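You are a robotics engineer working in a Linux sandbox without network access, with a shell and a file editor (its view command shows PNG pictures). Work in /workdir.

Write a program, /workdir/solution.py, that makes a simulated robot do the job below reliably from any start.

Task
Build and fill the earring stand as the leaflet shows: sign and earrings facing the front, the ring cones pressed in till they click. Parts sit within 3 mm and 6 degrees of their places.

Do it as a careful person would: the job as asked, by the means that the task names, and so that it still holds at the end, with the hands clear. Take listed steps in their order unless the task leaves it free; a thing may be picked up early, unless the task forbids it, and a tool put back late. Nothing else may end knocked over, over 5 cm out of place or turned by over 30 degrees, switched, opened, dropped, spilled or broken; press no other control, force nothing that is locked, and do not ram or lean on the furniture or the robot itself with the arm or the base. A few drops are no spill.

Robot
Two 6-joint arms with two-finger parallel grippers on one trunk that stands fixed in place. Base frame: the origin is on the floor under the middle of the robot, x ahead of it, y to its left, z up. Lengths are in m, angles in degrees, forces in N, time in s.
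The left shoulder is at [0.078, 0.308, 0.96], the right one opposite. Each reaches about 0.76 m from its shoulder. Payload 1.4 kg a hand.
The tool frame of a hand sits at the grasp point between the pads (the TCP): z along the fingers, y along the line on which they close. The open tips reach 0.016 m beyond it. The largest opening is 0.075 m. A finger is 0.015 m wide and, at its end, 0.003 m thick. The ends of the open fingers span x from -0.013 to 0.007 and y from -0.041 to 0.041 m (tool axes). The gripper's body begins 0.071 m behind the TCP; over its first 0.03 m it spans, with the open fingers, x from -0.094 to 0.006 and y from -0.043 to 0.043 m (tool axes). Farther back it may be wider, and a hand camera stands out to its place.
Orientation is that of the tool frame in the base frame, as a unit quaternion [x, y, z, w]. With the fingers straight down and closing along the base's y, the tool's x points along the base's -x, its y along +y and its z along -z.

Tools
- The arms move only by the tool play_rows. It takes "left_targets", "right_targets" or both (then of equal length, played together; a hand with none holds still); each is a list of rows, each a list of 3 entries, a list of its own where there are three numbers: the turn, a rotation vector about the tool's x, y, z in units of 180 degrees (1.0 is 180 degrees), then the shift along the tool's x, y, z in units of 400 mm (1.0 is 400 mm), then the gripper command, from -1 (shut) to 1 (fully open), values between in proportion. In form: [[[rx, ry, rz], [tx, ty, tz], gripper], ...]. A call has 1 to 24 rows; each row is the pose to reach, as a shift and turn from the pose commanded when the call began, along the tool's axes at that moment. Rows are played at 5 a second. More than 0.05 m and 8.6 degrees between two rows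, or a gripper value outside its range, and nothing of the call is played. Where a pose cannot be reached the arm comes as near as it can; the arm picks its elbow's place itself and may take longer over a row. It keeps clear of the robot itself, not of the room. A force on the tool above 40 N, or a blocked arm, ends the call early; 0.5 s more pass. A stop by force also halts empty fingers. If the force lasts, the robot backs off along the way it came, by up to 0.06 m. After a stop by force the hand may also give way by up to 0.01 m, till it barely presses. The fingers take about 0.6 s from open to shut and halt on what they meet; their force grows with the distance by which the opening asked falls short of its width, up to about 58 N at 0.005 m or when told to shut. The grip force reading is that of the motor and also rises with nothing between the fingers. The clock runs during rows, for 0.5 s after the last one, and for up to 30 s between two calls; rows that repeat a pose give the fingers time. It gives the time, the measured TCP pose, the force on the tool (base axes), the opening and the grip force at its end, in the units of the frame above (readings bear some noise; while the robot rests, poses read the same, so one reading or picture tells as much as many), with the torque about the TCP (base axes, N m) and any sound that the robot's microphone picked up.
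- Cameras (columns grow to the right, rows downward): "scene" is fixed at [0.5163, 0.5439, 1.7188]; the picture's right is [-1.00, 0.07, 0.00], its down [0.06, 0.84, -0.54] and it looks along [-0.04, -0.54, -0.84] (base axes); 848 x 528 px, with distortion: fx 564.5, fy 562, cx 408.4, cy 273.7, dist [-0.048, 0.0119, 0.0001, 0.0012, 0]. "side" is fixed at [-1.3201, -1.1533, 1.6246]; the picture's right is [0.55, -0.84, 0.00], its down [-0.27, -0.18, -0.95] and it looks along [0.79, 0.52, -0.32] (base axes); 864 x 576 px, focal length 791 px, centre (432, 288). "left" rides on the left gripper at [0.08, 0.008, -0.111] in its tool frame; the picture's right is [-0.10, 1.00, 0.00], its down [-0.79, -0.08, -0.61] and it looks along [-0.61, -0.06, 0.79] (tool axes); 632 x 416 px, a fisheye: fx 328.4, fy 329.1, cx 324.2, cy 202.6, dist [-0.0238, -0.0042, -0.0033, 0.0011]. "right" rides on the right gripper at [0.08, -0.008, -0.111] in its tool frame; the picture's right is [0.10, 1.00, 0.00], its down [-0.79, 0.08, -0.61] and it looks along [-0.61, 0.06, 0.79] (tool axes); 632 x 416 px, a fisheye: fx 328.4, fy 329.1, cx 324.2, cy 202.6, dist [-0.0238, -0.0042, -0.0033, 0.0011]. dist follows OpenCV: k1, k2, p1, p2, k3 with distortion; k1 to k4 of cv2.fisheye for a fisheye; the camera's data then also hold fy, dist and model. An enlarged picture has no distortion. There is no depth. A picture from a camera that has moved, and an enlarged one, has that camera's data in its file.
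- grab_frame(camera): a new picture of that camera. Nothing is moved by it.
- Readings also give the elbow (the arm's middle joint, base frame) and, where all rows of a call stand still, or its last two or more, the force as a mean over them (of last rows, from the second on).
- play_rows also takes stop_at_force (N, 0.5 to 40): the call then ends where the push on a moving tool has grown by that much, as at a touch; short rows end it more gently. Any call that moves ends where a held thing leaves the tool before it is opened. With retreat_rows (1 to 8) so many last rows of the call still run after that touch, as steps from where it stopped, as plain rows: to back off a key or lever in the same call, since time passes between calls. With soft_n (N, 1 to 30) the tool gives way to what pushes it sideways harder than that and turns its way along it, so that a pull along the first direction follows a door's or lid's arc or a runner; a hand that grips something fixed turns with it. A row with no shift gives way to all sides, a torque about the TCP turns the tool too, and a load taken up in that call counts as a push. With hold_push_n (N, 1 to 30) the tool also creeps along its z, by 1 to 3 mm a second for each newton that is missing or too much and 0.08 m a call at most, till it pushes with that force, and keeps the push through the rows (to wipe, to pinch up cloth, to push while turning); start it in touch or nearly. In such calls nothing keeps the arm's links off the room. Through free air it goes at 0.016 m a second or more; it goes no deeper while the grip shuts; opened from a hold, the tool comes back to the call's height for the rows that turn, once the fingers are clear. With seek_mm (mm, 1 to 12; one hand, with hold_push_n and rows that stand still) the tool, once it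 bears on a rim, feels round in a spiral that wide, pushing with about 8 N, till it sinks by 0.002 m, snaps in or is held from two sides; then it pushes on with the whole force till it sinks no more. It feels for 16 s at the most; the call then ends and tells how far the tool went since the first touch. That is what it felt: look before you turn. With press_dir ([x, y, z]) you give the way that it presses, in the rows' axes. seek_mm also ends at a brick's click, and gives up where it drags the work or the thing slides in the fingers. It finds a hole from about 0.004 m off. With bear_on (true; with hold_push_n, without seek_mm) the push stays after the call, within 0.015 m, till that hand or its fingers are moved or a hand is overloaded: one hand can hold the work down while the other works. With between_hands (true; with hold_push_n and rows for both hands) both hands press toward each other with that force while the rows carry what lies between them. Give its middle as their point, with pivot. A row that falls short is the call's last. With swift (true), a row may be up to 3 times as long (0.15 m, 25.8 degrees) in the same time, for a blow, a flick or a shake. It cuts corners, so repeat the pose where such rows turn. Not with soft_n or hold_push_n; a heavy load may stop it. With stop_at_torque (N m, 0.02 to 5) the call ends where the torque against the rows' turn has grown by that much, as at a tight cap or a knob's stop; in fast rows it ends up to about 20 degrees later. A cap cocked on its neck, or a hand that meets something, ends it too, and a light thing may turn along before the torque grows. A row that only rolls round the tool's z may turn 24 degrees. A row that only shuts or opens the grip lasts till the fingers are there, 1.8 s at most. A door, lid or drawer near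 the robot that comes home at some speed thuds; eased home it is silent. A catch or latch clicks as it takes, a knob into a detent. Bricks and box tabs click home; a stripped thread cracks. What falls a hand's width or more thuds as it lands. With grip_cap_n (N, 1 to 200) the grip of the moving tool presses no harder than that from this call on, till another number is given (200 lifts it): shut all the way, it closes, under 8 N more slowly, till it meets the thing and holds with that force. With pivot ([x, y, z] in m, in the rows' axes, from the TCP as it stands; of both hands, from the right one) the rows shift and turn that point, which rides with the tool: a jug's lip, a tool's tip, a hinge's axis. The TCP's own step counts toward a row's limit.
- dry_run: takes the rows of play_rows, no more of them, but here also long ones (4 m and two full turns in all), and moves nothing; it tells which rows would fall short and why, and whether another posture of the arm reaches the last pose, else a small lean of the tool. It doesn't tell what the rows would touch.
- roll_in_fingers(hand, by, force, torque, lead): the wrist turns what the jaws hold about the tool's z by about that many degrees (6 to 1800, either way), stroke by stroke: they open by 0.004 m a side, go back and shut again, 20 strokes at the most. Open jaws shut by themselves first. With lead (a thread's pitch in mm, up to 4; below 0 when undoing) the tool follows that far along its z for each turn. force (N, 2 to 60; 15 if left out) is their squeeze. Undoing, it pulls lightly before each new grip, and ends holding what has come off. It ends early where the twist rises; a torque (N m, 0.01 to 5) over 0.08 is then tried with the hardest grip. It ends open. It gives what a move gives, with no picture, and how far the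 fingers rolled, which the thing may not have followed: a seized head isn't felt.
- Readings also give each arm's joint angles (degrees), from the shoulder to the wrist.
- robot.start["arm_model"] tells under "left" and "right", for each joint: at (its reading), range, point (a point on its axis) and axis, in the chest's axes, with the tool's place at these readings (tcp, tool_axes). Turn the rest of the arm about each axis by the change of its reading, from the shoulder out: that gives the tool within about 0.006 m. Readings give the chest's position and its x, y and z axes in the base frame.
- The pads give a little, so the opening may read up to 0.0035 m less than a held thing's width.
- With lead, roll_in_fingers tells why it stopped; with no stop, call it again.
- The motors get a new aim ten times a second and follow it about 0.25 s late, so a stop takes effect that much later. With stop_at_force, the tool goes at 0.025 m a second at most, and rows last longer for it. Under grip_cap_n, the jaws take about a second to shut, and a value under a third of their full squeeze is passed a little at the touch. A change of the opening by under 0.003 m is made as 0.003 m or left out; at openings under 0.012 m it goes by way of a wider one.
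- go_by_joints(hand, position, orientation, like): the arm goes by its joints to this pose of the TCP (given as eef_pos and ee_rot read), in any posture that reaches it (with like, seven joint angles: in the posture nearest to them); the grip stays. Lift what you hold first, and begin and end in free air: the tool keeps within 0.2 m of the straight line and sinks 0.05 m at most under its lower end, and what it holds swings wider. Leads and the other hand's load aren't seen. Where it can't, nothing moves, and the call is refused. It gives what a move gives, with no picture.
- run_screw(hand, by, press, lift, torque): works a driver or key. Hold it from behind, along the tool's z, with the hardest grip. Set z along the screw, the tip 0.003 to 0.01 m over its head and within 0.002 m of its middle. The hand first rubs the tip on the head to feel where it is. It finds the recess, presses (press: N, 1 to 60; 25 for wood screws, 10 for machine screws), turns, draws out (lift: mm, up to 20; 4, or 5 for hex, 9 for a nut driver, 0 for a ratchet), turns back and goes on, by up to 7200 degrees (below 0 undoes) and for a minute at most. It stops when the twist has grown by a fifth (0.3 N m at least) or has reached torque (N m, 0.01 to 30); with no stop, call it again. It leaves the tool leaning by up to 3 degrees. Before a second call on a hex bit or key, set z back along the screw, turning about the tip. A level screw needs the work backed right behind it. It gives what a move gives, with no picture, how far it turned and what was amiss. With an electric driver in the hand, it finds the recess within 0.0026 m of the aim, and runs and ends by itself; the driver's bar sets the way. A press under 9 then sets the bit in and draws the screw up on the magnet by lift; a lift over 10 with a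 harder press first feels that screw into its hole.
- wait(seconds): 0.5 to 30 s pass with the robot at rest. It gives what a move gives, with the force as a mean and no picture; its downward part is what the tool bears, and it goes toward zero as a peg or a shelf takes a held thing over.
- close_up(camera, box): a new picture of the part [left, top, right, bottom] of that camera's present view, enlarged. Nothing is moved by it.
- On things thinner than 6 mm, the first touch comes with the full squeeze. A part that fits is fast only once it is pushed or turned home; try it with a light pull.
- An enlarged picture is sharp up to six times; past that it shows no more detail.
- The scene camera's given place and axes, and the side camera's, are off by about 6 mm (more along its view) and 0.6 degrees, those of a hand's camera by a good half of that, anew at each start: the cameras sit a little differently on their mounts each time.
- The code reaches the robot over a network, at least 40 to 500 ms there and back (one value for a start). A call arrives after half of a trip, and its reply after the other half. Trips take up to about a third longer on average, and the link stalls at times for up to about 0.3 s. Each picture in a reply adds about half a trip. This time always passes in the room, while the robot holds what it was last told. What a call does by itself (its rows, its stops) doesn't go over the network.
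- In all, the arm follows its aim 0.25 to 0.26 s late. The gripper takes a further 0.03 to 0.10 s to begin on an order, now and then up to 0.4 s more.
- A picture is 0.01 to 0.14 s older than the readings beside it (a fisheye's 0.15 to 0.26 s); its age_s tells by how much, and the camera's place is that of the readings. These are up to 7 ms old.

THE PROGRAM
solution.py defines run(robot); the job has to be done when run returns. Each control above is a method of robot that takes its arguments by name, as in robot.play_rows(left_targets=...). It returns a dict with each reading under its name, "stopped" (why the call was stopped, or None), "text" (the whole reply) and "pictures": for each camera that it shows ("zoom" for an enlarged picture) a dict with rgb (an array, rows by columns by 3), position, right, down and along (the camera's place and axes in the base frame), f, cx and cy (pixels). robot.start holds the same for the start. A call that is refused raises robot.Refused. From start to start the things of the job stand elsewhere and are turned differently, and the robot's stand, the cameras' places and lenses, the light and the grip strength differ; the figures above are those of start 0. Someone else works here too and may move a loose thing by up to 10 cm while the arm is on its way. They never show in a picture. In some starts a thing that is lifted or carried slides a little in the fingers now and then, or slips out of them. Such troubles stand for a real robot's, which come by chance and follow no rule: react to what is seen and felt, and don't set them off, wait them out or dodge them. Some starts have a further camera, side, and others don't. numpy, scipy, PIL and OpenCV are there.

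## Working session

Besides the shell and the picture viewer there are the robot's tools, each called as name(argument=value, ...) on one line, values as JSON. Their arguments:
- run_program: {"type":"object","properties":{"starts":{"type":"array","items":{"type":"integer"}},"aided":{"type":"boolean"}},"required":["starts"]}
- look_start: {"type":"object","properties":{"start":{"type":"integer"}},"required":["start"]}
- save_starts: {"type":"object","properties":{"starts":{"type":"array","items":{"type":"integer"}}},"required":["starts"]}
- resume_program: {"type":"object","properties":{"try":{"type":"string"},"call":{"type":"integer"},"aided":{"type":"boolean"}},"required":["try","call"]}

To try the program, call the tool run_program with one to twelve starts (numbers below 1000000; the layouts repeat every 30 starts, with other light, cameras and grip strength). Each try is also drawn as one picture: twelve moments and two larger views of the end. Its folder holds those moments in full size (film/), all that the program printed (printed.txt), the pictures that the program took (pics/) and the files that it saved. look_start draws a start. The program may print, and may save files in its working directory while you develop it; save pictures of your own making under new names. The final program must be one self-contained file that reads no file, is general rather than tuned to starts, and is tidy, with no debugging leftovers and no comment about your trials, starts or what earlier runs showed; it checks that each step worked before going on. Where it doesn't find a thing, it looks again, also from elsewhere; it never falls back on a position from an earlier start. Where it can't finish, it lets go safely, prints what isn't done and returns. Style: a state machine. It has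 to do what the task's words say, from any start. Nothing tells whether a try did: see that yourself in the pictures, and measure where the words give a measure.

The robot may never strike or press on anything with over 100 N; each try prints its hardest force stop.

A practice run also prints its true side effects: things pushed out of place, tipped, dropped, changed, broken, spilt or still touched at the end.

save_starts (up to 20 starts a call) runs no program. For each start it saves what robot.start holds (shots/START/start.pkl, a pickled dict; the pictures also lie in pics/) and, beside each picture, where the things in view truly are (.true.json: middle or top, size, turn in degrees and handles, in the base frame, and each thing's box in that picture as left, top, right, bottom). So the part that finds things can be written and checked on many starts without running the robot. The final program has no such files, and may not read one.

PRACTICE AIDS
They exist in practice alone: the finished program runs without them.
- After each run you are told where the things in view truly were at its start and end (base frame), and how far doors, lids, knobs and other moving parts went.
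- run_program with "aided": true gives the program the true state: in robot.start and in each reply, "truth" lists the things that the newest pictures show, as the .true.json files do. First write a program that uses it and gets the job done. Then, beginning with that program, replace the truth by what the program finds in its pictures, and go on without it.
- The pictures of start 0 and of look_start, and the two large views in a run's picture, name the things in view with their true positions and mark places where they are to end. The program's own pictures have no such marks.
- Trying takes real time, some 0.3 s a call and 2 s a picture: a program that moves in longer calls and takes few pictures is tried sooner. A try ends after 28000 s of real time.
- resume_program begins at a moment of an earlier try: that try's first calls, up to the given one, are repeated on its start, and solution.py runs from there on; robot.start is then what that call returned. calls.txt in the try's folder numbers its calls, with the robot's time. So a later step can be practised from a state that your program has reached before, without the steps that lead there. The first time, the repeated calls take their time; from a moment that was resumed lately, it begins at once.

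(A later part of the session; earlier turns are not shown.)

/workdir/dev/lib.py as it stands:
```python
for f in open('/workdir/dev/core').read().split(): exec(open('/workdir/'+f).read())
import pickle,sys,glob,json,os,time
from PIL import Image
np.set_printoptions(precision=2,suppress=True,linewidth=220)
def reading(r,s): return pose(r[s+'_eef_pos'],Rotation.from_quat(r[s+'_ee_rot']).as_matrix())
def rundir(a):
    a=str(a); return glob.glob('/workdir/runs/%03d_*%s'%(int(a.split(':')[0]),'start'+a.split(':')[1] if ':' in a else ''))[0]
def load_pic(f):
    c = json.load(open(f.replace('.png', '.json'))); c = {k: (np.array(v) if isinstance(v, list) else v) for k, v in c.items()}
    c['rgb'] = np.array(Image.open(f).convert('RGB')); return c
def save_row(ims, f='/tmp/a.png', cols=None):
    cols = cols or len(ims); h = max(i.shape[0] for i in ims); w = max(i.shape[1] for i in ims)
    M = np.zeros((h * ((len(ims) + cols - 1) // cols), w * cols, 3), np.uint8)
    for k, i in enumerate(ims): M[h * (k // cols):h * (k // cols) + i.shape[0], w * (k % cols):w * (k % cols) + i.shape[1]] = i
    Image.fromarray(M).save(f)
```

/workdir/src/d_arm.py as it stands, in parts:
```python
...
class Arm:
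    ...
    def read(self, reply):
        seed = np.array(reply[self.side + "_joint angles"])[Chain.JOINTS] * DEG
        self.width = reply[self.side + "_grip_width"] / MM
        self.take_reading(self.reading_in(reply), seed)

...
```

```bash
cd /workdir; sed -n 300,520p src/e_bench.py; cat src/dev.py dev/e11.py
```

```text
        frames = [arm.chain.forward(angles) for angles in corners]
        lengths = np.cumsum([0] + [(gap(a, b) / (MM, DEG / 5)).max() + 1e-6 for a, b in zip(frames, frames[1:])])
        marks = lengths[-1] * (1 - np.cos(np.linspace(0, math.pi, int(lengths[-1] / 22) + 4))) / 2
        return np.column_stack([np.interp(marks, lengths, joint) for joint in corners.T])

    def travel(self, arm, goal, opening=None):
        """Takes the hand and its load to a pose by the lowest way that is clear."""
        start = arm.tool
        points = self.hand_points(max(arm.opening, opening or 0), arm.load, arm.load and arm.grip_pose())
        at_ends = [self.clearance(apply(tool, points), arm.load, arm=arm) for tool in (start, goal)]
        lowest, best = min(start[2, 3], goal[2, 3]), (-math.inf, None)
        for lift, back in ((0, 0), (40, 0), (80, 0), (120, 0), (160, 0), (60, 90), (200, 0), (130, 90), (250, 0), (220, 90)):
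            path, spare = self.route(arm, start, goal, lowest + lift * MM, back), 0.0
            for angles in np.concatenate([path, (path[1:] + path[:-1]) / 2]):
                tool = arm.chain.forward(angles + arm.offset(angles))
                wanted = min(22, *(room - 2 + gap(tool, end)[0] / MM / 8 for room, end in zip(at_ends, (start, goal))))
                spare = min(spare, self.clearance(apply(tool, points), arm.load, arm=arm) - wanted)
                if spare < best[0]:
                    break
            best = max(best, (spare, path), key=lambda pair: pair[0])
            if spare >= 0:
                break
        arm.play(best[1][1:] + arm.slack, opening)

    def fit_sight(self, arm, sight, doubts):
        """The best fit of a sight, with the doubts widened as far as need be, and its weakest agreement."""
        camera_doubt, best = arm.camera_doubt(), None
        for scale in (1, 3, 8):
            widened = {arm.camera: camera_doubt * min(scale, 1.5), **{body: scale * doubts[body] for body in doubts}}
            fit = Fit([sight], self.bodies, widened, self.other_hands(arm), starts=1500 * min(scale, 4))
            weakest = min((share for share, count in map(fit.agreement, [None, *doubts]) if count > 12), default=0.0)
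            if best is None or weakest > best[0] + 0.06:
                best = weakest, fit, fit.state
            fit.undo()
            if best[0] > (0.72 if scale == 1 and doubts else 0.5):
                break
        return best

    def look(self, arm, focus, doubts=None):
        """Fits the hand camera's place, and the given bodies' within their doubts, to new pictures."""
        for enough in (0.6, 0.0):
            sight = Sight(arm.pictures(focus), arm.camera, hand_screen(inv(arm.mount), arm.width), arm.grey)
            weakest, fit, state = self.fit_sight(arm, sight, doubts or {})
            if weakest >= enough:
                break
        self.fit = fit
        if fit.agreement()[0] < 0.3:
            raise Trouble("the hand camera's picture does not match the bench")
        fit.place(state)
        arm.learn()
        return fit

    def colour_credit(self, sights, part, frame):
        """From 0 to 1: how well the pictures have a part's colour where it would be in a pose."""
        if part.kind.tint is None:
            return 1.0
        points, blockers = apply(frame, part.shape.points), self.resting(part) + [Body(part.shape, frame)]
        colours = np.concatenate([colours_at(sight, points, blockers) - sight.grey for sight in sights])
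        return min(1.0, likeness(colours, part.kind.tint).mean() / 0.6) ** 3 if len(colours) else 1.0

    def confirm(self, fit, part):
        """Gives a part up for lost if the pictures do not show it where they should; the base is left to a review."""
        share, count = fit.agreement(part)
        if share < 0.3 and count > 30:
            if part is not self.base:
                self.lose(part)
            raise Trouble(f"the {part.name} is not where it was")

    def resting(self, without=None):
        """The bodies that are not in a hand."""
        return [body for body in self.bodies if self.tray in body.lineage() and without not in body.lineage()]

    def refit(self, sights, part, doubt):
        """Fits one part, with all that it carries, to pictures whose cameras are known."""
        carried_along = [body for body in self.bodies if part in body.lineage()]
        return Fit(sights, carried_along, {part: doubt}, self.resting(part), starts=400)

    def try_pose(self, sights, part, frame, doubt, starts=1500):
        """Fits a stand-in for a part, with all that it carries, around a pose. Gives the fit and the pose found."""
        probe = Body(part.shape, frame)
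        riders = [Body(other.shape, inv(part.frame) @ other.frame, probe) for other in self.kit if part in other.lineage()[1:]]
        return Fit(sights, [probe] + riders, {probe: doubt}, self.resting(part), starts=starts), probe.frame

    def apart(self, kind, frame):
        """From 0 to 1: how well a pose keeps off the parts of a kind, whose edges it might borrow in a picture."""
        middles = apply(frame, np.mean(kind.shape.boxes, 1))
        distances = [part.shape.distance(apply(inv(part.frame), middles), 25 * MM) for part in self.parts if part.kind is kind]
        return max(0.0, min(distances, default=25 * MM)) / (25 * MM)

    def guesses(self, sight, part, region, count):
        """Where in a region of the tray's frame a picture has the outline of such a part: level frames and poses on them."""
        finder = Finder(sight, self.tray.frame, region, self.resting(part), part.kind.tint)
        for rest in (laid_down(part.shape, rotation) for rotation in part.kind.rests):
            edges, half_turn = top_edges(part.shape, rest), 180 in part.kind.yaws
            for score, place in finder.best(edges, range(0, 180 if half_turn else 360, 2), count):
                if score > 0.12 * length_of(edges):
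                    yield place, rest
                    if half_turn and abs(rest[2, 2]) < 0.5:
                        yield place @ at(rotation=turned(180)), rest

    def search(self, sights, part, regions, count):
        """Poses in which the pictures show such a part, each with its evidence, the best one first."""
        found = []
        for sight, region in zip(sights, regions):
            for (level, rest), askew in product(self.guesses(sight, part, region, count), (0, 1)):
                ray = apply(inv(level), sight.camera.frame[:3, 3])
                doubt = spread((2 + askew, 2, 1), (1 + 3 * askew, 1 + 8 * askew, 1))
                doubt = np.column_stack([doubt, np.r_[ray / ray[2] * 8 * MM, 0, 0, 0]])
                fit, frame = self.try_pose(sights, part, level @ rest, carried(doubt, rest), 400 + 800 * askew)
                if fit.convincing and -3 < self.clearance(apply(frame, part.shape.points), part) < 6:
                    found.append((fit.evidence * (1 - 0.1 * askew) * self.colour_credit(sights, part, frame), frame))
        return sorted(found, key=lambda pair: -pair[0])

    def search_nearby(self, sight, part):
        """Makes sure that a loose part is where it is thought to be, and not a little aside or on another side."""
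        middle = apply(part.local, np.mean(part.shape.bounds, 0)) / MM
        found = self.search([sight], part, [[(value - 120, value + 120) for value in middle[:2]]], 1)
        own = self.refit([sight], part, RESTING).evidence * self.colour_credit([sight], part, part.frame)
        evidence, frame = found[0] if found else (0.0, part.frame)
        self.note("nearby %.0f" % own, evidence, part, None)
        if max(own, evidence) < 8:
            self.lose(part)
            raise Trouble(f"the {part.name} is not where it was")
        middles = [apply(place, np.mean(part.shape.bounds, 0)) for place in (frame, part.frame)]
        if evidence > 1.1 * own + 4 and (math.dist(*middles) > 4 * MM or frame[:3, 2] @ part.frame[:3, 2] < 0.9):
            part.rest_on(self.tray, frame)
            raise Moved(f"the {part.name} lies otherwise than it did")

    def search_hand(self, sight, arm):
        """Finds the load again after it has slid or turned between the fingers."""
        part, grip, before = arm.load, arm.grip_pose(), arm.load.local
        down, trials = -arm.tool[2, :3] * (1, 0, 1), []
        for angle, fall in product(range(-54, 55, 9), (0, 12, 24)):
            part.local = before @ grip @ at(*fall * down, turned(angle, EY)) @ inv(grip)
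            fit = Fit([sight], [part], {part: carried(SLID, inv(arm.grip_pose()))}, starts=400)
            if part.shape.distance(apply(arm.grip_pose(), finger_points(0)), 4 * MM) < 4 * MM:
                trials.append((fit.evidence, part.local))
        part.local = before
        evidence, local = max(trials, key=lambda pair: pair[0], default=(0, before))
        own = Fit([sight], [part], {part: carried(IN_HAND / 4, inv(grip))}, starts=100)
        self.note("hand", evidence, Body(part.shape, inv(before) @ local), own)
        if evidence > own.evidence + 0.1 * own.agreement()[1] + 3:
            part.local = local

    def review(self, sights):
        """Checks every part against pictures from above, and looks for those that are not in their places."""
        for part in self.resting()[1:]:
            if part not in self.lost:
                before, fit = part.local, self.refit(sights, part, 2 * RESTING)
                share, count = fit.agreement()
                self.note("review", share, part, fit)
                if count < 30 or share < 0.4 or gap(before, part.local)[0] < 2.5 * MM:
                    fit.undo()
                if count >= 30 and share < 0.4:
                    self.lose(part)
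        middles = [apply(inv(self.tray.frame), sight.camera.frame[:3, 3])[1] / MM for sight in sights]
        regions = [((-250, 200), (max(y - 260, -600), min(y + 260, 600))) for y in middles]
        lying = {}
        for part in list(self.lost):
            if part.kind not in lying:
                count = 1 + sum(other.kind is part.kind for other in self.lost)
                lying[part.kind] = self.search(sights, part, regions, count) if part.kind.rests else []
            found = [(evidence, self.tray, frame) for evidence, frame in lying[part.kind]] + self.in_berths(sights, part)
            found = [(evidence * self.apart(part.kind, frame), parent, frame) for evidence, parent, frame in found]
            evidence, parent, frame = max(found, key=lambda option: option[0], default=(0, None, None))
            self.note("found?", evidence, part, None)
            if evidence > 15:
                part.rest_on(parent, frame)
                self.lost.remove(part)
                self.note("found", evidence, part, None)

    def in_berths(self, sights, part):
        """The evidence, support and pose for each earlier place of a part in which the pictures show it, maybe askew."""
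        found = []
        for (parent, local), scale in product(part.berths[:1] + part.berths[1:][-3:], (1, 6)):
            if parent not in self.lost:
                doubt = scale * spread((0.7, 0.7, 0.5), (1.5, 1.5, 0.5))
                fit, frame = self.try_pose(sights, part, parent.frame @ local, doubt)
                self.note("berth " + part.name, scale, Body(part.shape, frame), fit)
                if fit.convincing:
                    credit = self.colour_credit(sights, part, frame) * (1.3 if scale == 1 else 1.0)
                    found.append((fit.evidence * credit, parent, frame))
        return found

    def check_side(self, sight, part):
        """Makes sure that a rail that was taken up from its side is held out with its slots on top."""
        before, middle = part.local, pose(np.mean(part.shape.bounds, 0))
        evidence = []
        for local in (before @ middle @ at(rotation=turned(180, EY)) @ inv(middle), before):
            part.local = local
            evidence.append((Fit([sight], [part], {part: RESTING}, starts=400).evidence, local))
        part.local = max(evidence, key=lambda pair: pair[0])[1]
        self.note("side", evidence[0][0] - evidence[1][0], part, None)
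        if part.local is not before:
            raise Moved(f"the {part.name} is held the other way up")

    def grey_in(self, sight):
        """The colour that the tray's felt has in a picture."""
        felt = np.array([(x, y, 0) for x in range(-195, -95, 10) for y in range(-390, 391, 10)]) * MM
        return np.median(colours_at(sight, apply(self.tray.frame, felt), self.bodies), 0)

    def read_colours(self, sight):
        """Tells the colour of each card whose face a picture shows."""
        face = np.array([(-1.2, y, z) for y in range(-18, 19, 3) for z in range(16, 55, 3)]) * MM
        for card in self.cards:
            if card.colour is None and card not in self.lost:
                colours = colours_at(sight, apply(card.frame, face), self.bodies) - sight.grey
                if len(colours) > 25 and np.ptp(np.median(colours, 0)) > 0.12:
                    card.colour = ("red", "green", "blue")[np.median(colours, 0).argmax()]


import pickle, time, traceback
from PIL import Image
np.set_printoptions(precision=2, suppress=True, linewidth=200)
class Rec:
    """Development wrapper: logs every call and reply."""
    def __init__(self, robot):
        self._r = robot; self.start = robot.start; self.Refused = robot.Refused
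        self.log = [('start', {}, self._slim(robot.start))]
    def _slim(self, r):
        d = {k: v for k, v in r.items() if k != 'pictures'}
        d['pictures'] = {c: {k: v for k, v in p.items() if k != 'rgb'} for c, p in r.get('pictures', {}).items()}
        return d
    def __getattr__(self, name):
        f = getattr(self._r, name)
        def g(**kw):
            r = f(**kw)
            self.log.append((name, kw, self._slim(r)))
            return r
        return g
    def save(self):
        pickle.dump(self.log, open('log.pkl', 'wb'))
LOG = []; LOOKS = [0]; REC = [None]
def dlog(*a):
    LOG.append('[%d] ' % (len(REC[0].log) - 1) + ' '.join(str(x) for x in a)); open('log.txt', 'a').write(LOG[-1] + '\n')
def draw_fit(fit, scale=1.0):
    out = []; k = 0
    for m in fit.marks:
        im = np.clip(255 * (m.view.rgb / 255) ** 0.7, 0, 255).astype(np.uint8)
        n = len(m.edge); w = fit.weight[0][k:k + n]; p = m.pixels + m.normal * (fit.target[0] - fit.miss)[k:k + n, None]; k += n
        for q, ww in zip(p, w):
            cv2.circle(im, tuple((q * 16).astype(int).tolist()), 16, (0, 255, 0) if ww > 0.25 else (255, 0, 255), -1, cv2.LINE_AA, 4)
        out.append(im)
    h = max(i.shape[0] for i in out)
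    return np.hstack([np.pad(i, ((0, h - i.shape[0]), (0, 0), (0, 0))) for i in out])
_look = Bench.look
def look(self, arm, focus, doubts=None, *a, **kw):
    before = arm.tool; t = time.process_time(); was = {b: b.local for b in doubts or {}}
    try: return _look(self, arm, focus, doubts, *a, **kw)
    finally:
        LOOKS[0] += 1; f = self.fit
        Image.fromarray(draw_fit(f)).save('look%03d.jpg' % LOOKS[0], quality=88)
        pickle.dump(dict(views=[{k: v for k, v in vars(x).items() if k not in ('rgb', 'tone')} for x in f.sights[0].views], call=len(REC[0].log) - 1, camera=arm.camera.frame, mount=arm.mount, width=arm.width,
            tray=self.tray.frame, parts=[(p.name, p.frame, p.colour, p is arm.load) for p in self.parts]), open('look%03d.pkl' % LOOKS[0], 'wb'))
        dlog('     look%03d' % LOOKS[0], arm.side[0], '%.2f/%d' % f.agreement(), 'cam %.1f %.1f' % tuple(gap(arm.tool, before) / (MM, DEG)),
             ' '.join('%s %.2f/%d moved %.1f %.1f' % (getattr(b, 'name', 'tray'), *f.agreement(b), *(gap(b.local, was[b]) / (MM, DEG))) for b in was), '%.1fs' % (time.process_time() - t))
Bench.look = look
def bnote(self, what, value, body, fit):
    fr = body.frame
    dlog('      ~' + what, getattr(body, 'name', ''), '%.2f' % value, (apply(fr, np.mean(body.shape.bounds, 0)) / MM).round(), (rotvec(fr) / DEG).round(), '' if fit is None else '%.2f/%d ev %.0f' % (*fit.agreement(), fit.evidence))
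Bench.note = bnote
Hands.note = lambda self, what, error: dlog('  ', what, (error[:3] / MM).round(1), (error[3:] / DEG).round(1))
def run(robot):
    robot = REC[0] = Rec(robot)
    try: experiment(robot)
    except Exception:
        dlog(traceback.format_exc()); print(traceback.format_exc().strip().split("\n")[-1][-200:])
        robot.wait(seconds=1.0); robot.grab_frame(camera='scene'); robot.grab_frame(camera='left'); robot.grab_frame(camera='right')
    robot.save()
def true_near(part):
    tr=[r for n,k,r in REC[0].log if 'truth' in r][-1]['truth']; c=apply(part.frame,np.mean(part.shape.bounds,0))
    if not tr: return None
    t=min(tr,key=lambda t:np.linalg.norm(np.array(t['centre'])-c)); return t['name'],t['centre'],t['yaw'],t.get('tilt')
Job.PATIENCE=5
def experiment(robot):
    job=Job(robot); job.run(); dlog('END',[s.name for s in job.seats if not s.part]); dlog([c.colour for c in job.bench.cards])
```

```bash
cd /workdir; sed -n 1,270p src/f_job.py
```

```text
# ---------------------------------------------------------------- handling

class Hands:
    """The skills that the job is made of."""

    def __init__(self, arms, bench):
        self.arms, self.bench = arms, bench

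    def go_home(self, arm):
        home = at(230, 470 if arm.side == "left" else -470, 1020, hand_turn(0, 10))
        if gap(arm.tool, home)[0] > 60 * MM:
            self.bench.travel(arm, home)

    def make_way_for(self, arm):
        for other in self.arms:
            if other is not arm:
                self.go_home(other)

    def overlook(self, arm, ahead, aside, height, lean):
        """Looks at the tray from a place above it (mm from its middle), and returns what the camera saw."""
        self.make_way_for(arm)
        x, y, z = self.bench.tray.frame[:3, 3] / MM + (ahead, aside * (1 if arm.side == "left" else -1), height)
        tools = [at(np.clip(x, 255 + max(2 * lean, 0), 450), y, z + higher, hand_turn(0, lean + more))
                 for higher in (0, 40, 80) for more in range(0, 25, 3)]
        points = self.bench.hand_points(75, arm.load, arm.load and arm.grip_pose())
        for tool in tools:
            if arm.posture(tool)[1] > 2 and self.bench.clearance(apply(tool, points), arm.load) > 15:
                break
        self.bench.travel(arm, tool, None if arm.load else 75)
        if not len(arm.sights):
            arm.find_mount(arm.pictures() + [View(arm.robot.start["pictures"][arm.side])])
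        sight = self.bench.look(arm, None).sights[0]
        arm.grey = self.bench.grey_in(sight)
        sight = sight._replace(camera=Body(None, arm.camera.frame), grey=arm.grey)
        self.bench.read_colours(sight)
        return sight

    def approach(self, arm, target, look, point, tolerance, opening=None):
        """Brings the hand to a pose that is measured anew with each look, till a point is near enough to its place."""
        if not self.bench.other_hands(arm):
            self.make_way_for(arm)
        height = next((h for h in (45, 30, 20) if arm.posture(raised(target(), h))[1] > 2.5), 12)
        self.bench.travel(arm, raised(target(), height), opening)
        look()
        for _ in range(6):
            aimed = target()
            arm.land(aimed)
            look()
            arm.correct(aimed, 0.9)
            error = difference(arm.tool @ inv(target()) @ pose(point()), pose(point()))
            self.note("hover", error)
            if np.abs(error[:2]).max() < tolerance * MM and np.abs(error[3:]).max() < 0.7 * tolerance * DEG:
                return
            if error[2] > 10 * MM:
                break
        if np.abs(error[:3]).max() > 6 * MM:
            raise Trouble(f"the {arm.side} hand does not get to its place")

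    def seize(self, arm, part, grip):
        """Looks at a part from just above it, and closes the fingers on it."""
        kind, planned, shares = part.kind, part.frame, []
        handed = self.bench.tray not in part.lineage()

        def point():
            return (part.frame @ grip.frame)[:3, 3]

        def look_at_handed():
            fit = self.bench.look(arm, point(), {part.parent: OFFERED / (1 + len(shares))})
            shares.append(fit.agreement(part)[0])
            if kind is RAIL_KIND and len(shares) == 1:
                self.bench.check_side(fit.sights[0], part)
            if shares[-1] < 0.3:
                raise Trouble(f"the {part.name} is not seen in the other hand")

        def look():
            fit = self.bench.look(arm, point(), {part: RESTING if part.frame[2, 2] > math.cos(3 * DEG) else ASKEW})
            shares.append(fit.agreement(part)[0])
            if part.parent is self.bench.tray and kind.rests and (len(shares) == 1 or shares[-1] < shares[-2] - 0.12):
                self.bench.search_nearby(fit.sights[0], part)
            self.bench.confirm(fit, part)
            if (gap(part.frame, planned) > (8 * MM, 6 * DEG)).any():
                raise Moved(f"the {part.name} has moved")

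        self.approach(arm, lambda: part.frame @ at(*grip.up * kind.hover) @ grip.frame, look_at_handed if handed else look,
                      point, min(2.0, kind.room / 2), grip.width + 2 * kind.room)
        if not handed:
            part.berths.append((part.parent, part.local))
        arm.slide(part.frame @ grip.frame)
        arm.set_grip(0, kind.squeeze)
        self.note("grip %.1f" % arm.width, difference(arm.tool, part.frame @ grip.frame))
        if abs(arm.width - grip.width + 1) > 3.5:
            raise Trouble(f"the fingers did not close on the {part.name}")
        arm.hold(part, grip.frame)

    def look_at_load(self, arm, focus, scale, doubts=None, pivot=0.0):
        """Measures how the load sits in the hand, and where the bodies are that it has to meet."""
        part, before = arm.load, arm.grip_pose()
        if arm.width < arm.held_width / 2:
            raise Trouble(f"the {part.name} has slipped out")
        doubt = np.hstack([scale * IN_HAND, spread(turn=(0, pivot, 0))])
        fit = self.bench.look(arm, focus, {part: carried(doubt, inv(before)), **(doubts or {})})
        if fit.agreement(part)[0] < 0.62:
            self.bench.search_hand(fit.sights[0], arm)
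        if doubts:
            self.bench.confirm(fit, self.bench.base)
        if (gap(arm.grip_pose(), before) > (8 * MM, 8 * DEG)).any():
            raise Moved(f"the {part.name} has slid in the fingers")

    def lift(self, arm):
        """Draws a part up. The arm is led as if it bore some newtons, or it would pull askew and jam the part."""
        part, start, point = arm.load, arm.load.frame, arm.grip_pose()[:3, 3]
        for force in (2.3, 5, 1):
            arm.push(start, point, force * EZ, 2)
            arm.push(raised(start, part.kind.depth + 2), point, force * EZ, 5)
            self.note("lifted", difference(part.frame, start))
            if part.frame[2, 3] - start[2, 3] > 0.7 * part.kind.depth * MM:
                arm.push(raised(start, part.kind.depth + 14), point, force * EZ, 3)
                return self.look_at_load(arm, part.frame[:3, 3], 1.0)
            arm.push(start, point, -1 * EZ, 5)
        self.release(arm, part.berths[-1][0])
        raise Trouble(f"the {part.name} is stuck")

    def release(self, arm, support):
        part, opening = arm.load, arm.width + 1 + 2 * arm.load.kind.room
        arm.relax()
        part.rest_on(support, part.frame)
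        arm.load = None
        arm.set_grip(opening)
        arm.slide(raised(arm.tool, part.kind.hover), 6)

    def pass_over(self, giver, taker, grip):
        """The taker grips the part that the giver holds out, and the giver draws back from it."""
        part = giver.load
        self.seize(taker, part, grip)
        giver.load = None
        giver.set_grip(giver.width + 1 + 2 * part.kind.room)
        giver.slide(giver.tool @ at(z=-45), 6)
        self.go_home(giver)
        self.look_at_load(taker, part.frame[:3, 3], 1.0)

    def set_down(self, arm, place):
        part = arm.load
        self.approach(arm, lambda: raised(place, 8) @ arm.grip_pose(), lambda: self.look_at_load(arm, None, 0.4),
                      lambda: place[:3, 3], 4.0)
        arm.push(raised(place, -3), np.zeros(3), np.zeros(3), 6)
        arm.push(pose(part.frame[:3, 3], place[:3, :3]), np.zeros(3), -2 * EZ, 3)
        self.release(arm, self.bench.tray)
        part.rest_on(self.bench.tray, pose(np.r_[part.frame[:2, 3], place[2, 3]], place[:3, :3]))

    def lay_aside(self, arm):
        """Lowers the load, as it is held, onto a free spot and lets it go there."""
        part, grip = arm.load, arm.grip_pose()
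        places = self.bench.spots_for(arm)
        if not places:
            raise Trouble(f"there is no room to put the {part.name} down")
        self.bench.travel(arm, raised(places[0], 30) @ grip)
        arm.slide(places[0] @ grip)
        self.release(arm, self.bench.tray)

    def draw(self, arm, place):
        """Draws the held base over the tray. It trails the grip at its side, and the soft arm falls short."""
        base, start, slack = arm.load, arm.load.frame, arm.slack
        side = np.sign(arm.grip_pose()[1, 3])
        beyond = place @ at(-4, -4 * side, 0, turned(-1.8 * side))
        count = int(gap(start, place)[0] / (12 * MM)) + 1
        for share in np.minimum(np.arange(1, count + 3) / count, 1):
            aimed = blend(start, beyond, share) @ arm.grip_pose()
            arm.play(np.linspace(arm.command, arm.drive(aimed), 5)[1:])
            arm.correct(aimed, 0.6, 12)
        arm.slack = slack
        self.release(arm, self.bench.tray)
        base.rest_on(self.bench.tray, pose(np.r_[base.frame[:2, 3], place[2, 3]], rot(rotvec(base.frame) * EZ)))
        self.bench.look(arm, None, {base: spread((4, 4, 0), (0, 0, 2))})

    def insert(self, arm, seat, doubts, sweeps):
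        """Sets the held part down tilted beside its seat, slides it till it catches, rights it and presses it home.

        Tells whether it went in."""
        part, kind = arm.load, arm.load.kind
        toe = np.array(kind.toe) * MM

        def stage(shift, tilted):
            return seat() @ kind.staged(shift, tilted)

        def toe_height():
            return (apply(inv(seat()) @ part.frame, toe) - toe)[2] / MM

        def highest():
            return kind.heights(inv(seat()) @ part.frame).max()

        def push(shift, tilted, sideways, rows):
            arm.push(stage(shift, tilted), toe, seat()[:3, :3] @ (sideways - kind.down * EZ), rows)
            self.trace.append(str(((apply(inv(seat()) @ part.frame, toe) - toe) / MM).round(1)))

        def slide(sweep, later):
            aside = -sum(other.way * other.offset for other in later)
            count = max(3, round((sweep.offset + sweep.beyond) / 3))
            caught = max(min(kind.slack - 2, 3), min(highest(), sweep.drop + 5) - 0.5 * sweep.drop)
            for step in range(1, count + 1):
                along = step / count * (sweep.offset + sweep.beyond) - sweep.offset
                force = sweep.way * kind.sideways * min(step / 3, 1)
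                push(aside + along * sweep.way + toe_height() * EZ, [sweep, *later], force, 4)
                if sweep.beyond and highest() < caught:
                    break
            lower = max(sum(other.drop for other in later), toe_height() - sweep.drop)
            push(aside + 0.6 * along * sweep.way + lower * EZ, later, sweep.way * kind.sideways / 2, 7)

        def look(pivot=0.0):
            self.look_at_load(arm, apply(seat(), toe), 0.4, doubts, pivot)

        def press():
            push(np.zeros(3), [], np.zeros(3), 5)
            arm.push(seat(), np.mean(kind.ends, 0) * MM, -1.5 * kind.down * EZ, 4)
            arm.push(part.frame, toe, -0.5 * EZ, 3)
            look(kind.pivot)
            self.note(" ".join(self.trace) + "\n      pressed", difference(inv(seat()) @ part.frame, np.eye(4)))
            self.trace.clear()
            return highest()

        start = kind.offset(sweeps)
        self.approach(arm, lambda: stage(start + 5 * EZ, sweeps) @ arm.grip_pose(), look, lambda: apply(seat(), toe), 1.3)
        arm.push(stage(start - 2 * EZ, sweeps), toe, np.zeros(3), 7)
        self.trace = []
        push(start, sweeps, np.zeros(3), 3)
        for index, sweep in enumerate(sweeps):
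            slide(sweep, sweeps[index + 1:])
        last, left = sweeps[-1], press()
        for sign in (-1, 1, -1):
            if kind.slack < left < kind.depth - max(2, sweeps[0].drop - 3):
                slide(last._replace(way=sign * last.way, offset=0), [])
                left = press()
        return left <= kind.slack and np.abs(apply(inv(seat()) @ part.frame, toe) - toe)[:2].max() < 10 * MM

    def seat_load(self, arm, seat, doubts):
        """Inserts the held part; if it does not go in, lifts it and tries again."""
        part, kind = arm.load, arm.load.kind
        rooms = [self.bench.room_to_enter(part, seat(), arm.grip_pose(), arm.width, way) for way in kind.tactics]
        tactics = [way for way, room in zip(kind.tactics, rooms) if room >= min(5, max(rooms))]
        for sweeps in (tactics * 5)[:5]:
            if self.insert(arm, seat, doubts, sweeps):
                return
            self.note("FAILED", np.zeros(6))
            arm.push(raised(seat(), kind.depth + 8), arm.grip_pose()[:3, 3], 3 * EZ, 7)
        raise Trouble(f"the {part.name} does not go in")

    def click_in(self, arm, seat):
        """Presses harder and harder till the held part is heard to snap in."""
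        for force in (8, 11, 14, 18, 22, 27):
            if "snap" not in arm.heard:
                arm.push(seat, np.zeros(3), -force * EZ, 4, strict=False)
                self.note("press %d %s" % (force, arm.heard), difference(arm.load.frame, seat))
        arm.push(seat, np.zeros(3), -1 * EZ, 4, strict=False)
        return "snap" in arm.heard


# ---------------------------------------------------------------- the job

CARD_ROWS = {"top": ("red", "green", "blue"), "middle": ("blue", "red", "green"), "bottom": ("green", "blue", "red")}
WORKING_DISTANCE = 0.42
VIEWPOINTS = [[(-210, aside, 230, -9) for aside in (110, 350)], [(-130, aside, 240, 5) for aside in (30, 230, 430)]]


@dataclass(eq=False)
class Seat:
    """A place on the stand, in the frame of the base or of the part in another seat, with the part that is in it."""

    name: str
    kind: Kind
```

```bash
cd /workdir; sed -n 270,540p src/f_job.py
```

```text
    kind: Kind
    local: np.ndarray
    support: object = None
    colour: str = None
    part: Part = None

    def takes(self, part):
        return part.kind is self.kind and part.colour == self.colour


def leaflet():
    """The seats in the order in which the leaflet fills them."""
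    sides = (("right", -1), ("left", 1))
    cheeks = [Seat(f"{name} cheek", CHEEK_KIND, at(CHEEK_X, side * CHEEK_Y)) for name, side in sides]
    rails = [Seat(f"{name} rail", RAIL_KIND, at(CHEEK_X + x, 0, z - STEP_NOTCH - RAIL_NOTCH))
             for name, (x, z) in zip(CARD_ROWS, STEPS[::-1])]
    sign = Seat("sign", SIGN_KIND, at(CHEEK_X + FORK[0], 0, FORK[1] - FORK_DEPTH - SIGN_NOTCH))
    cards = [Seat(f"{colour} card of the {name} row", CARD_KIND, at(0, slot * CARD_PITCH, RAIL_HEIGHT - CARD_DEPTH), rail, colour)
             for rail, name in zip(rails, CARD_ROWS) for slot, colour in zip((-1, 0, 1), CARD_ROWS[name])]
    cones = [Seat(f"{name} ring cone", CONE_KIND, at(HOLE_X, side * HOLE_Y)) for name, side in sides]
    return cheeks + rails + [sign] + cards + cones


class Job:
    """The state machine: each state is a method that returns the next one."""

    PATIENCE = 8

    def __init__(self, robot):
        self.robot = robot
        self.arms = [Arm(robot, side) for side in ("left", "right")]
        self.seats = leaflet()
        self.bench = self.hands = None
        self.arm = self.part = self.grip = self.place = self.places = self.seat = self.then = None
        self.troubles = self.most_filled = 0
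        self.inspected = False

    def run(self):
        state = self.locate_kit
        while state:
            try:
                state = state()
            except (Trouble, self.robot.Refused) as trouble:
                print(f"{state.__name__}: {trouble}")
                self.hands.note("TROUBLE " + str(trouble), np.zeros(6))
                self.troubles += 1
                if self.troubles > self.PATIENCE:
                    state = self.give_up
                else:
                    state = self.plan if isinstance(trouble, Moved) else self.recover

    def locate_kit(self):
        for camera in ("scene", "side", "left", "right") * 2:
            if camera in self.robot.start["pictures"]:
                self.bench = Bench.seen_in(View(self.robot.grab_frame(camera=camera)["pictures"][camera]), self.arms)
                if self.bench:
                    self.hands = Hands(self.arms, self.bench)
                    return self.calibrate
        print("The kit is not found; nothing is done.")
        return None

    def calibrate(self):
        for arm in self.arms:
            self.hands.go_home(arm)
        for arm in self.arms:
            self.hands.overlook(arm, -170, 230, 200, 25)
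        return self.survey

    def survey(self):
        """Checks the whole bench from above, and from more places if a part is missing or troubles pile up."""
        sights = []
        for viewpoints in VIEWPOINTS:
            sights += [self.hands.overlook(arm, *viewpoint) for arm in self.arms[::-1] for viewpoint in viewpoints]
            if self.troubles < 3 or viewpoints is VIEWPOINTS[-1]:
                self.bench.review(sights)
                if not self.bench.lost:
                    break
        for seat in self.seats:
            if seat.part and not self.sits_well(seat, seat.part, leeway=1.7):
                seat.part = None
        if self.bench.lost:
            raise Trouble(f"a {self.bench.lost[0].name} is not found")
        return self.plan

    def support_of(self, seat):
        return seat.support.part if seat.support else self.bench.base

    def is_ready(self, seat):
        """Whether what a seat is made of is in place."""
        if seat.kind in (RAIL_KIND, SIGN_KIND):
            return all(other.part for other in self.seats if other.kind is CHEEK_KIND)
        return self.support_of(seat) is not None

    def sits_well(self, seat, part, leeway=1.0):
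        """A part that is down at its seat's height is held in place sideways, more closely than pictures can tell."""
        if part in self.bench.lost or part.parent is not self.support_of(seat):
            return False
        off = inv(seat.local) @ part.local
        if leeway == 1 or np.abs(off[:3, 3]).max() > 2.5 * MM: self.hands.note("sits " + seat.name, difference(off, np.eye(4)))
        return (np.abs(part.kind.heights(off)).max() < leeway * 3.5 and np.abs(off[:2, 3]).max() < 8 * MM
                and off[2, 2] > math.cos(leeway * 7 * DEG))

    def working_place(self):
        """Where the base has to lie for the arms to reach all of its seats."""
        kit = self.bench.tray.frame
        wanted = apply(inv(kit), (WORKING_DISTANCE, 0.02, kit[2, 3])) / MM
        return kit @ at(np.clip(wanted[0], -110, 0), np.clip(wanted[1], -12, 33), BASE_HEIGHT)

    def begin(self, part, places, then):
        """Sets out to take a part to one of some places, or goes on with it if it is in a hand."""
        self.part, self.places, self.then = part, places, then
        for arm in self.arms:
            if arm.load is part:
                self.arm = arm
                stock = [(place, self.restock) for place in self.bench.free_stock(part)]
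                for self.place, state in [(place, then) for _, place in places] + stock:
                    if self.bench.can_set(arm, self.place, part.kind.snap if state is then else 0):
                        return state
                return self.hand_over
        choice = self.bench.choose_grip(self.arms, part, places)
        if choice is None and part.kind.side_grips:
            choice = self.bench.choose_grip(self.arms, part, self.bench.meeting_places(part), part.kind.side_grips)
            self.then = self.plan
        if choice is None:
            return None
        self.arm, self.grip, self.place = choice
        self.hands.note("===== %s %s %s %s" % (self.then.__name__, part.name, self.arm.side, self.grip.frame[:3, 2]), np.r_[self.place[:3, 3], self.grip.frame[:3, 3] / MM * DEG])
        return self.fetch

    def plan(self):
        bench, base = self.bench, self.bench.base
        place = self.working_place()
        held = [arm.load for arm in self.arms if arm.load]
        if base.frame[0, 3] > place[0, 3] + 20 * MM and not any(seat.part for seat in self.seats):
            lane = Body(Shape().solid((-110, -140, -30), (200, 140, 30)), place)
            for rail in held or bench.rails:
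                if rail.kind is RAIL_KIND and (held or lane.shape.distance(apply(inv(place) @ rail.frame, RAIL.points), MM) < 0):
                    return self.begin(rail, bench.free_places(rail, lane), self.park)
            if not held:
                return self.begin(base, [(0, place)], self.draw_base)
        empty = [seat for seat in self.seats if seat.part is None]
        if not empty:
            return self.finish if self.inspected else self.inspect
        self.inspected = False
        spare = [part for part in bench.parts if all(seat.part is not part for seat in self.seats)]
        if held:
            empty = [seat for seat in empty if seat.takes(held[0]) and self.is_ready(seat)]
            if not empty:
                return self.put_down
        seat = self.seat = empty[0]
        place = self.support_of(seat).frame @ seat.local
        for part in held or sorted(spare, key=lambda part: gap(part.frame, place)[0] > 30 * MM):
            state = seat.takes(part) and self.begin(part, [(0, place)], self.fit_in)
            if state:
                return state
        raise Trouble(f"no grip serves for the {seat.name}")

    def put_down(self):
        for arm in self.arms:
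            if arm.load:
                self.hands.lay_aside(arm)
        return self.survey

    def fetch(self):
        self.hands.seize(self.arm, self.part, self.grip)
        if self.part is not self.bench.base:
            self.hands.lift(self.arm)
        return self.then

    def hand_over(self):
        giver, taker = self.arm, self.arms[1 - self.arms.index(self.arm)]
        self.hands.make_way_for(giver)
        meeting = self.bench.choose_meeting(giver, taker, self.places)
        if meeting is None:
            raise Trouble(f"the {self.part.name} sits badly in the hand")
        self.bench.travel(giver, meeting)
        choice = self.bench.choose_grip([taker], self.part, self.places)
        if choice is None:
            raise Trouble(f"the {taker.side} hand cannot take the {self.part.name} over")
        self.hands.note("===== take %s" % choice[1].frame[:3, 2], np.r_[meeting[:3, 3], choice[1].frame[:3, 3] / MM * DEG])
        self.hands.pass_over(giver, taker, choice[1])
        return self.plan

    def restock(self):
        """Puts a part that sits badly in the hand back into the stock, to be gripped anew."""
        self.hands.seat_load(self.arm, lambda: self.place, {})
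        self.hands.release(self.arm, self.bench.tray)
        self.part.rest_on(self.bench.tray, self.place)
        self.bench.confirm(self.bench.look(self.arm, self.place[:3, 3], {self.part: RESTING}), self.part)
        return self.plan

    def park(self):
        self.hands.set_down(self.arm, self.place)
        self.bench.confirm(self.bench.look(self.arm, self.part.frame[:3, 3], {self.part: RESTING}), self.part)
        return self.plan

    def draw_base(self):
        self.hands.draw(self.arm, self.place)
        self.hands.note("base", difference(self.bench.base.frame, self.place))
        return self.plan

    def fit_in(self):
        arm, part, support = self.arm, self.part, self.support_of(self.seat)

        def seat():
            return support.frame @ self.seat.local

        doubts = {self.bench.base: RESTING / 2}
        doubts.update({other.part: SEATED for other in self.seats if other.part and other.kind is CHEEK_KIND})
        doubts.setdefault(support, SEATED)
        part.berths.append((support, self.seat.local))
        arm.heard = ""
        self.hands.seat_load(arm, seat, doubts)
        if part.kind.snap and not self.hands.click_in(arm, seat()):
            raise Trouble(f"the {self.seat.name} does not click")
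        self.hands.release(arm, support)
        part.local = self.seat.local
        self.bench.confirm(self.bench.look(arm, part.frame[:3, 3], {**doubts, part: RESTING}), part)
        if not self.sits_well(self.seat, part):
            raise Moved(f"the {self.seat.name} does not sit well")
        self.seat.part = part
        filled = sum(seat.part is not None for seat in self.seats)
        if filled > self.most_filled:
            self.most_filled, self.troubles = filled, 0
        return self.plan

    def inspect(self):
        self.inspected = True
        return self.survey

    def ease_off(self, arm):
        """Takes a hand off whatever it touches; a part that is no longer in its fingers has to be found again."""
        arm.slack = np.zeros(6)
        arm.relax()
        if arm.load is self.bench.base:
            self.hands.release(arm, self.bench.tray)
        elif arm.load and arm.width < arm.held_width / 2:
            self.bench.lose(arm.load)
            arm.load = None
        if arm.load is None and arm.opening == 0:
            arm.set_grip(arm.width + 10)

    def recover(self):
        for arm in self.arms:
            self.ease_off(arm)
        return self.survey if all(len(arm.sights) for arm in self.arms) else self.calibrate

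    def give_up(self):
        for arm in self.arms:
            try:
                self.ease_off(arm)
                if arm.load:
                    self.hands.lay_aside(arm)
                self.hands.go_home(arm)
            except (Trouble, self.robot.Refused) as trouble:
                print(f"give_up: {trouble}")
        empty = [seat.name for seat in self.seats if seat.part is None]
        print("Not done: " + (", ".join(empty) or "the last check") + ".")

    def finish(self):
        for arm in self.arms:
            self.hands.go_home(arm)
        print("The earring stand is built and filled.")
```

```bash
cd /workdir; cat dev/cards.py; cat dev/sits.py | head -30; ls runs | tail -5; ls runs/029* | head; cat dev/seg.sh dev/ins.sh
```

```text
exec(open('/workdir/dev/lib.py').read())
import re
run=int(sys.argv[1]); kind=sys.argv[2]; pat={'card':'card','rail':'rail','sign':'sign','cheek':'cheek','cone':'cone'}[kind]
rows=[]
for d in sorted(glob.glob('/workdir/runs/%03d_start*'%run)):
    log=pickle.load(open(d+'/log.pkl','rb')); txt=open(d+'/log.txt').read(); cur=None
    for m in re.finditer(r'\[(\d+)\] +(=====[^\n]*|\[[^\n]*\n +pressed[^\n]*)',txt):
        if m.group(2).startswith('====='):
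            if 'take' not in m.group(2) and 'TEST' not in m.group(2): cur=m.group(2)
            continue
        if kind not in cur: continue
        nums=[np.array(x.split(),float) for x in re.findall(r'\[([^\]]*)\]',m.group(2))]
        place=np.array(re.findall(r'\[([^\]]*)\]',cur)[1].split(),float)
        tr=[r for n,k,r in log[:int(m.group(1))+1] if 'truth' in r][-1]['truth']
        c=[t for t in tr if pat in t['name'] and (kind=='sign' or 'sign' not in t['name'])]
        if not c: continue
        t=min(c,key=lambda t:np.linalg.norm(np.array(t['centre'])*1000-place-[0,0,28 if kind=='card' else 11]))
        rows.append((d.split('start')[1],m.group(1),nums,t))
for s,call,nums,t in rows[:int(sys.argv[3]) if len(sys.argv)>3 else 0]:
    print(s,call,' '.join('%.0f/%.0f'%(n[0],n[2]) for n in nums[:-2]),'|',nums[-2],nums[-1][1],'true z %.0f t %s'%(t['centre'][2]*1000,t.get('tilt')))
P=np.array([np.r_[n[-2],n[-1],t.get('tilt') or 0,((t['centre'][2]*1000-822+14)%28)-14] for _,_,n,t in rows])
print(len(P),'mean',P.mean(0),'\nsd',P.std(0),'\nmin',P.min(0),'\nmax',P.max(0)); print('corr x/tilt',np.corrcoef(P[:,0],P[:,6])[0,1],'z/z',np.corrcoef(P[:,2],P[:,7])[0,1])
exec(open('/workdir/dev/lib.py').read())
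import re
R={}
for run in sys.argv[1:]:
  for d in sorted(glob.glob('/workdir/runs/%03d_start*'%int(run))):
    L=[l for l in open(d+'/log.txt') if '~' not in l]
    for a,b in zip(L,L[1:]):
        if ' sits ' in b and ' look' in a and 'moved' in a:
            k=next(k for k in ('cheek','rail','sign','card','cone') if k in b)
            m=re.findall(k+r' ([\d.]+)/(\d+)',a)[-1]; v=np.concatenate([np.array(x.split(),float) for x in re.findall(r'\[([^\]]*)\]',b)[1:]])
            R.setdefault(k,[]).append((np.r_[float(m[0]),int(m[1]),v],d[-12:]+b[:6]))
for k,v in R.items():
    X=np.array([x for x,_ in v]); print(k,len(X),'share pct',np.percentile(X[:,0],[0,1,5,50]),'count min',X[:,1].min(),'abs95',np.percentile(abs(X[:,2:]),95,axis=0),'max',abs(X[:,2:]).max(0))
    for x,w in v:
        if x[0]<0.62 or abs(x[2:5]).max()>2.8: print('    ',w,x)
029_start127
029_start128
029_start129
029_start130
029_start131
runs/029_start120:
calls.txt
film
film.png
log.pkl
log.txt
look001.jpg
look001.pkl
look002.jpg
look002.pkl
#!/bin/bash
# seg.sh run start from to [width]
grep -v -E "~cand|~review${6:-| look}" /workdir/runs/$(printf %03d $1)_start$2/log.txt | awk -F'[][]' -v a=$3 -v b=$4 '/^\[/{p=($2>=a && $2<=b)} p' | cut -c1-${5:-250}
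#!/bin/bash
# ins.sh run start kindpattern : insertion traces of one kind
awk -v k="$3" '/=====/{p=($0~k)} p' /workdir/runs/$(printf %03d $1)_start$2/log.txt | grep -v "~" | grep -E "=====|\] +\[|pressed|FAILED|snap|TROUBLE|lifted" | sed -E 's/ +/ /g; s/\[ /[/g; s/\[0. 0. 0.\]//g' | cut -c1-${4:-190}
```

```bash
cd /workdir; cat > dev/miss.py <<'EOF'
# card insertion traces: toe x/y/z after each push; only odd ones are listed
exec(open('/workdir/dev/lib.py').read())
import re
rows=[]
for run in sys.argv[2:]:
  for d in sorted(glob.glob('/workdir/runs/%03d_start*'%int(run))):
    txt=open(d+'/log.txt').read(); cur=''
    for m in re.finditer(r'\[(\d+)\] +(=====[^\n]*|\[[^\n]*\n +pressed[^\n]*)',txt):
        if m.group(2).startswith('====='):
            if 'take' not in m.group(2) and 'TEST' not in m.group(2): cur=m.group(2)
            continue
        if sys.argv[1] not in cur: continue
        nums=[np.array(x.split(),float) for x in re.findall(r'\[([^\]]*)\]',m.group(2))]
        rows.append((d[-12:],m.group(1),cur.split()[3],np.array(re.findall(r'\[([^\]]*)\]',cur)[1].split(),float),nums))
first=[r for r in rows if len(r[4])==7 and r[4][0][2]>6]
A=np.array([np.array(r[4][:6]) for r in first])
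print(len(rows),len(first)); 
for q in (2,10,50,90,98): print(q,' | '.join('%.1f %.1f %.1f'%tuple(x) for x in np.percentile(A,q,axis=0)))
for r in first:
    n=r[4]
    if n[3][2]>9.5 or n[5][2]>8 or abs(n[5][0])>4.5: print(r[0],r[1],r[2][0],r[3].round(),' '.join('%.0f/%.0f/%.0f'%tuple(x) for x in n[:5]),'|',n[5],n[6])
EOF
python dev/miss.py card 27 28 29
```

```text
222 0Traceback (most recent call last):
  File "/workdir/dev/miss.py", line 18, in <module>
    for q in (2,10,50,90,98): print(q,' | '.join('%.1f %.1f %.1f'%tuple(x) for x in np.percentile(A,q,axis=0)))
                                                                                    ~~~~~~~~~~~~~^^^^^^^^^^^^
    return _quantile_unchecked(
        a, q, axis, out, overwrite_input, method, keepdims, weights)
    return _ureduce(a,
                    func=_quantile_ureduce_func,
    ...<5 lines>...
                    overwrite_input=overwrite_input,
                    method=method)
    r = func(a, **kwargs)
    result = _quantile(arr,
                       quantiles=q,
    ...<2 lines>...
                       out=out,
                       weights=wgt)
    slices_having_nans = np.isnan(arr[-1, ...])
                                  ~~~^^^^^^^^^
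IndexError: index -1 is out of bounds for axis 0 with size 0
```

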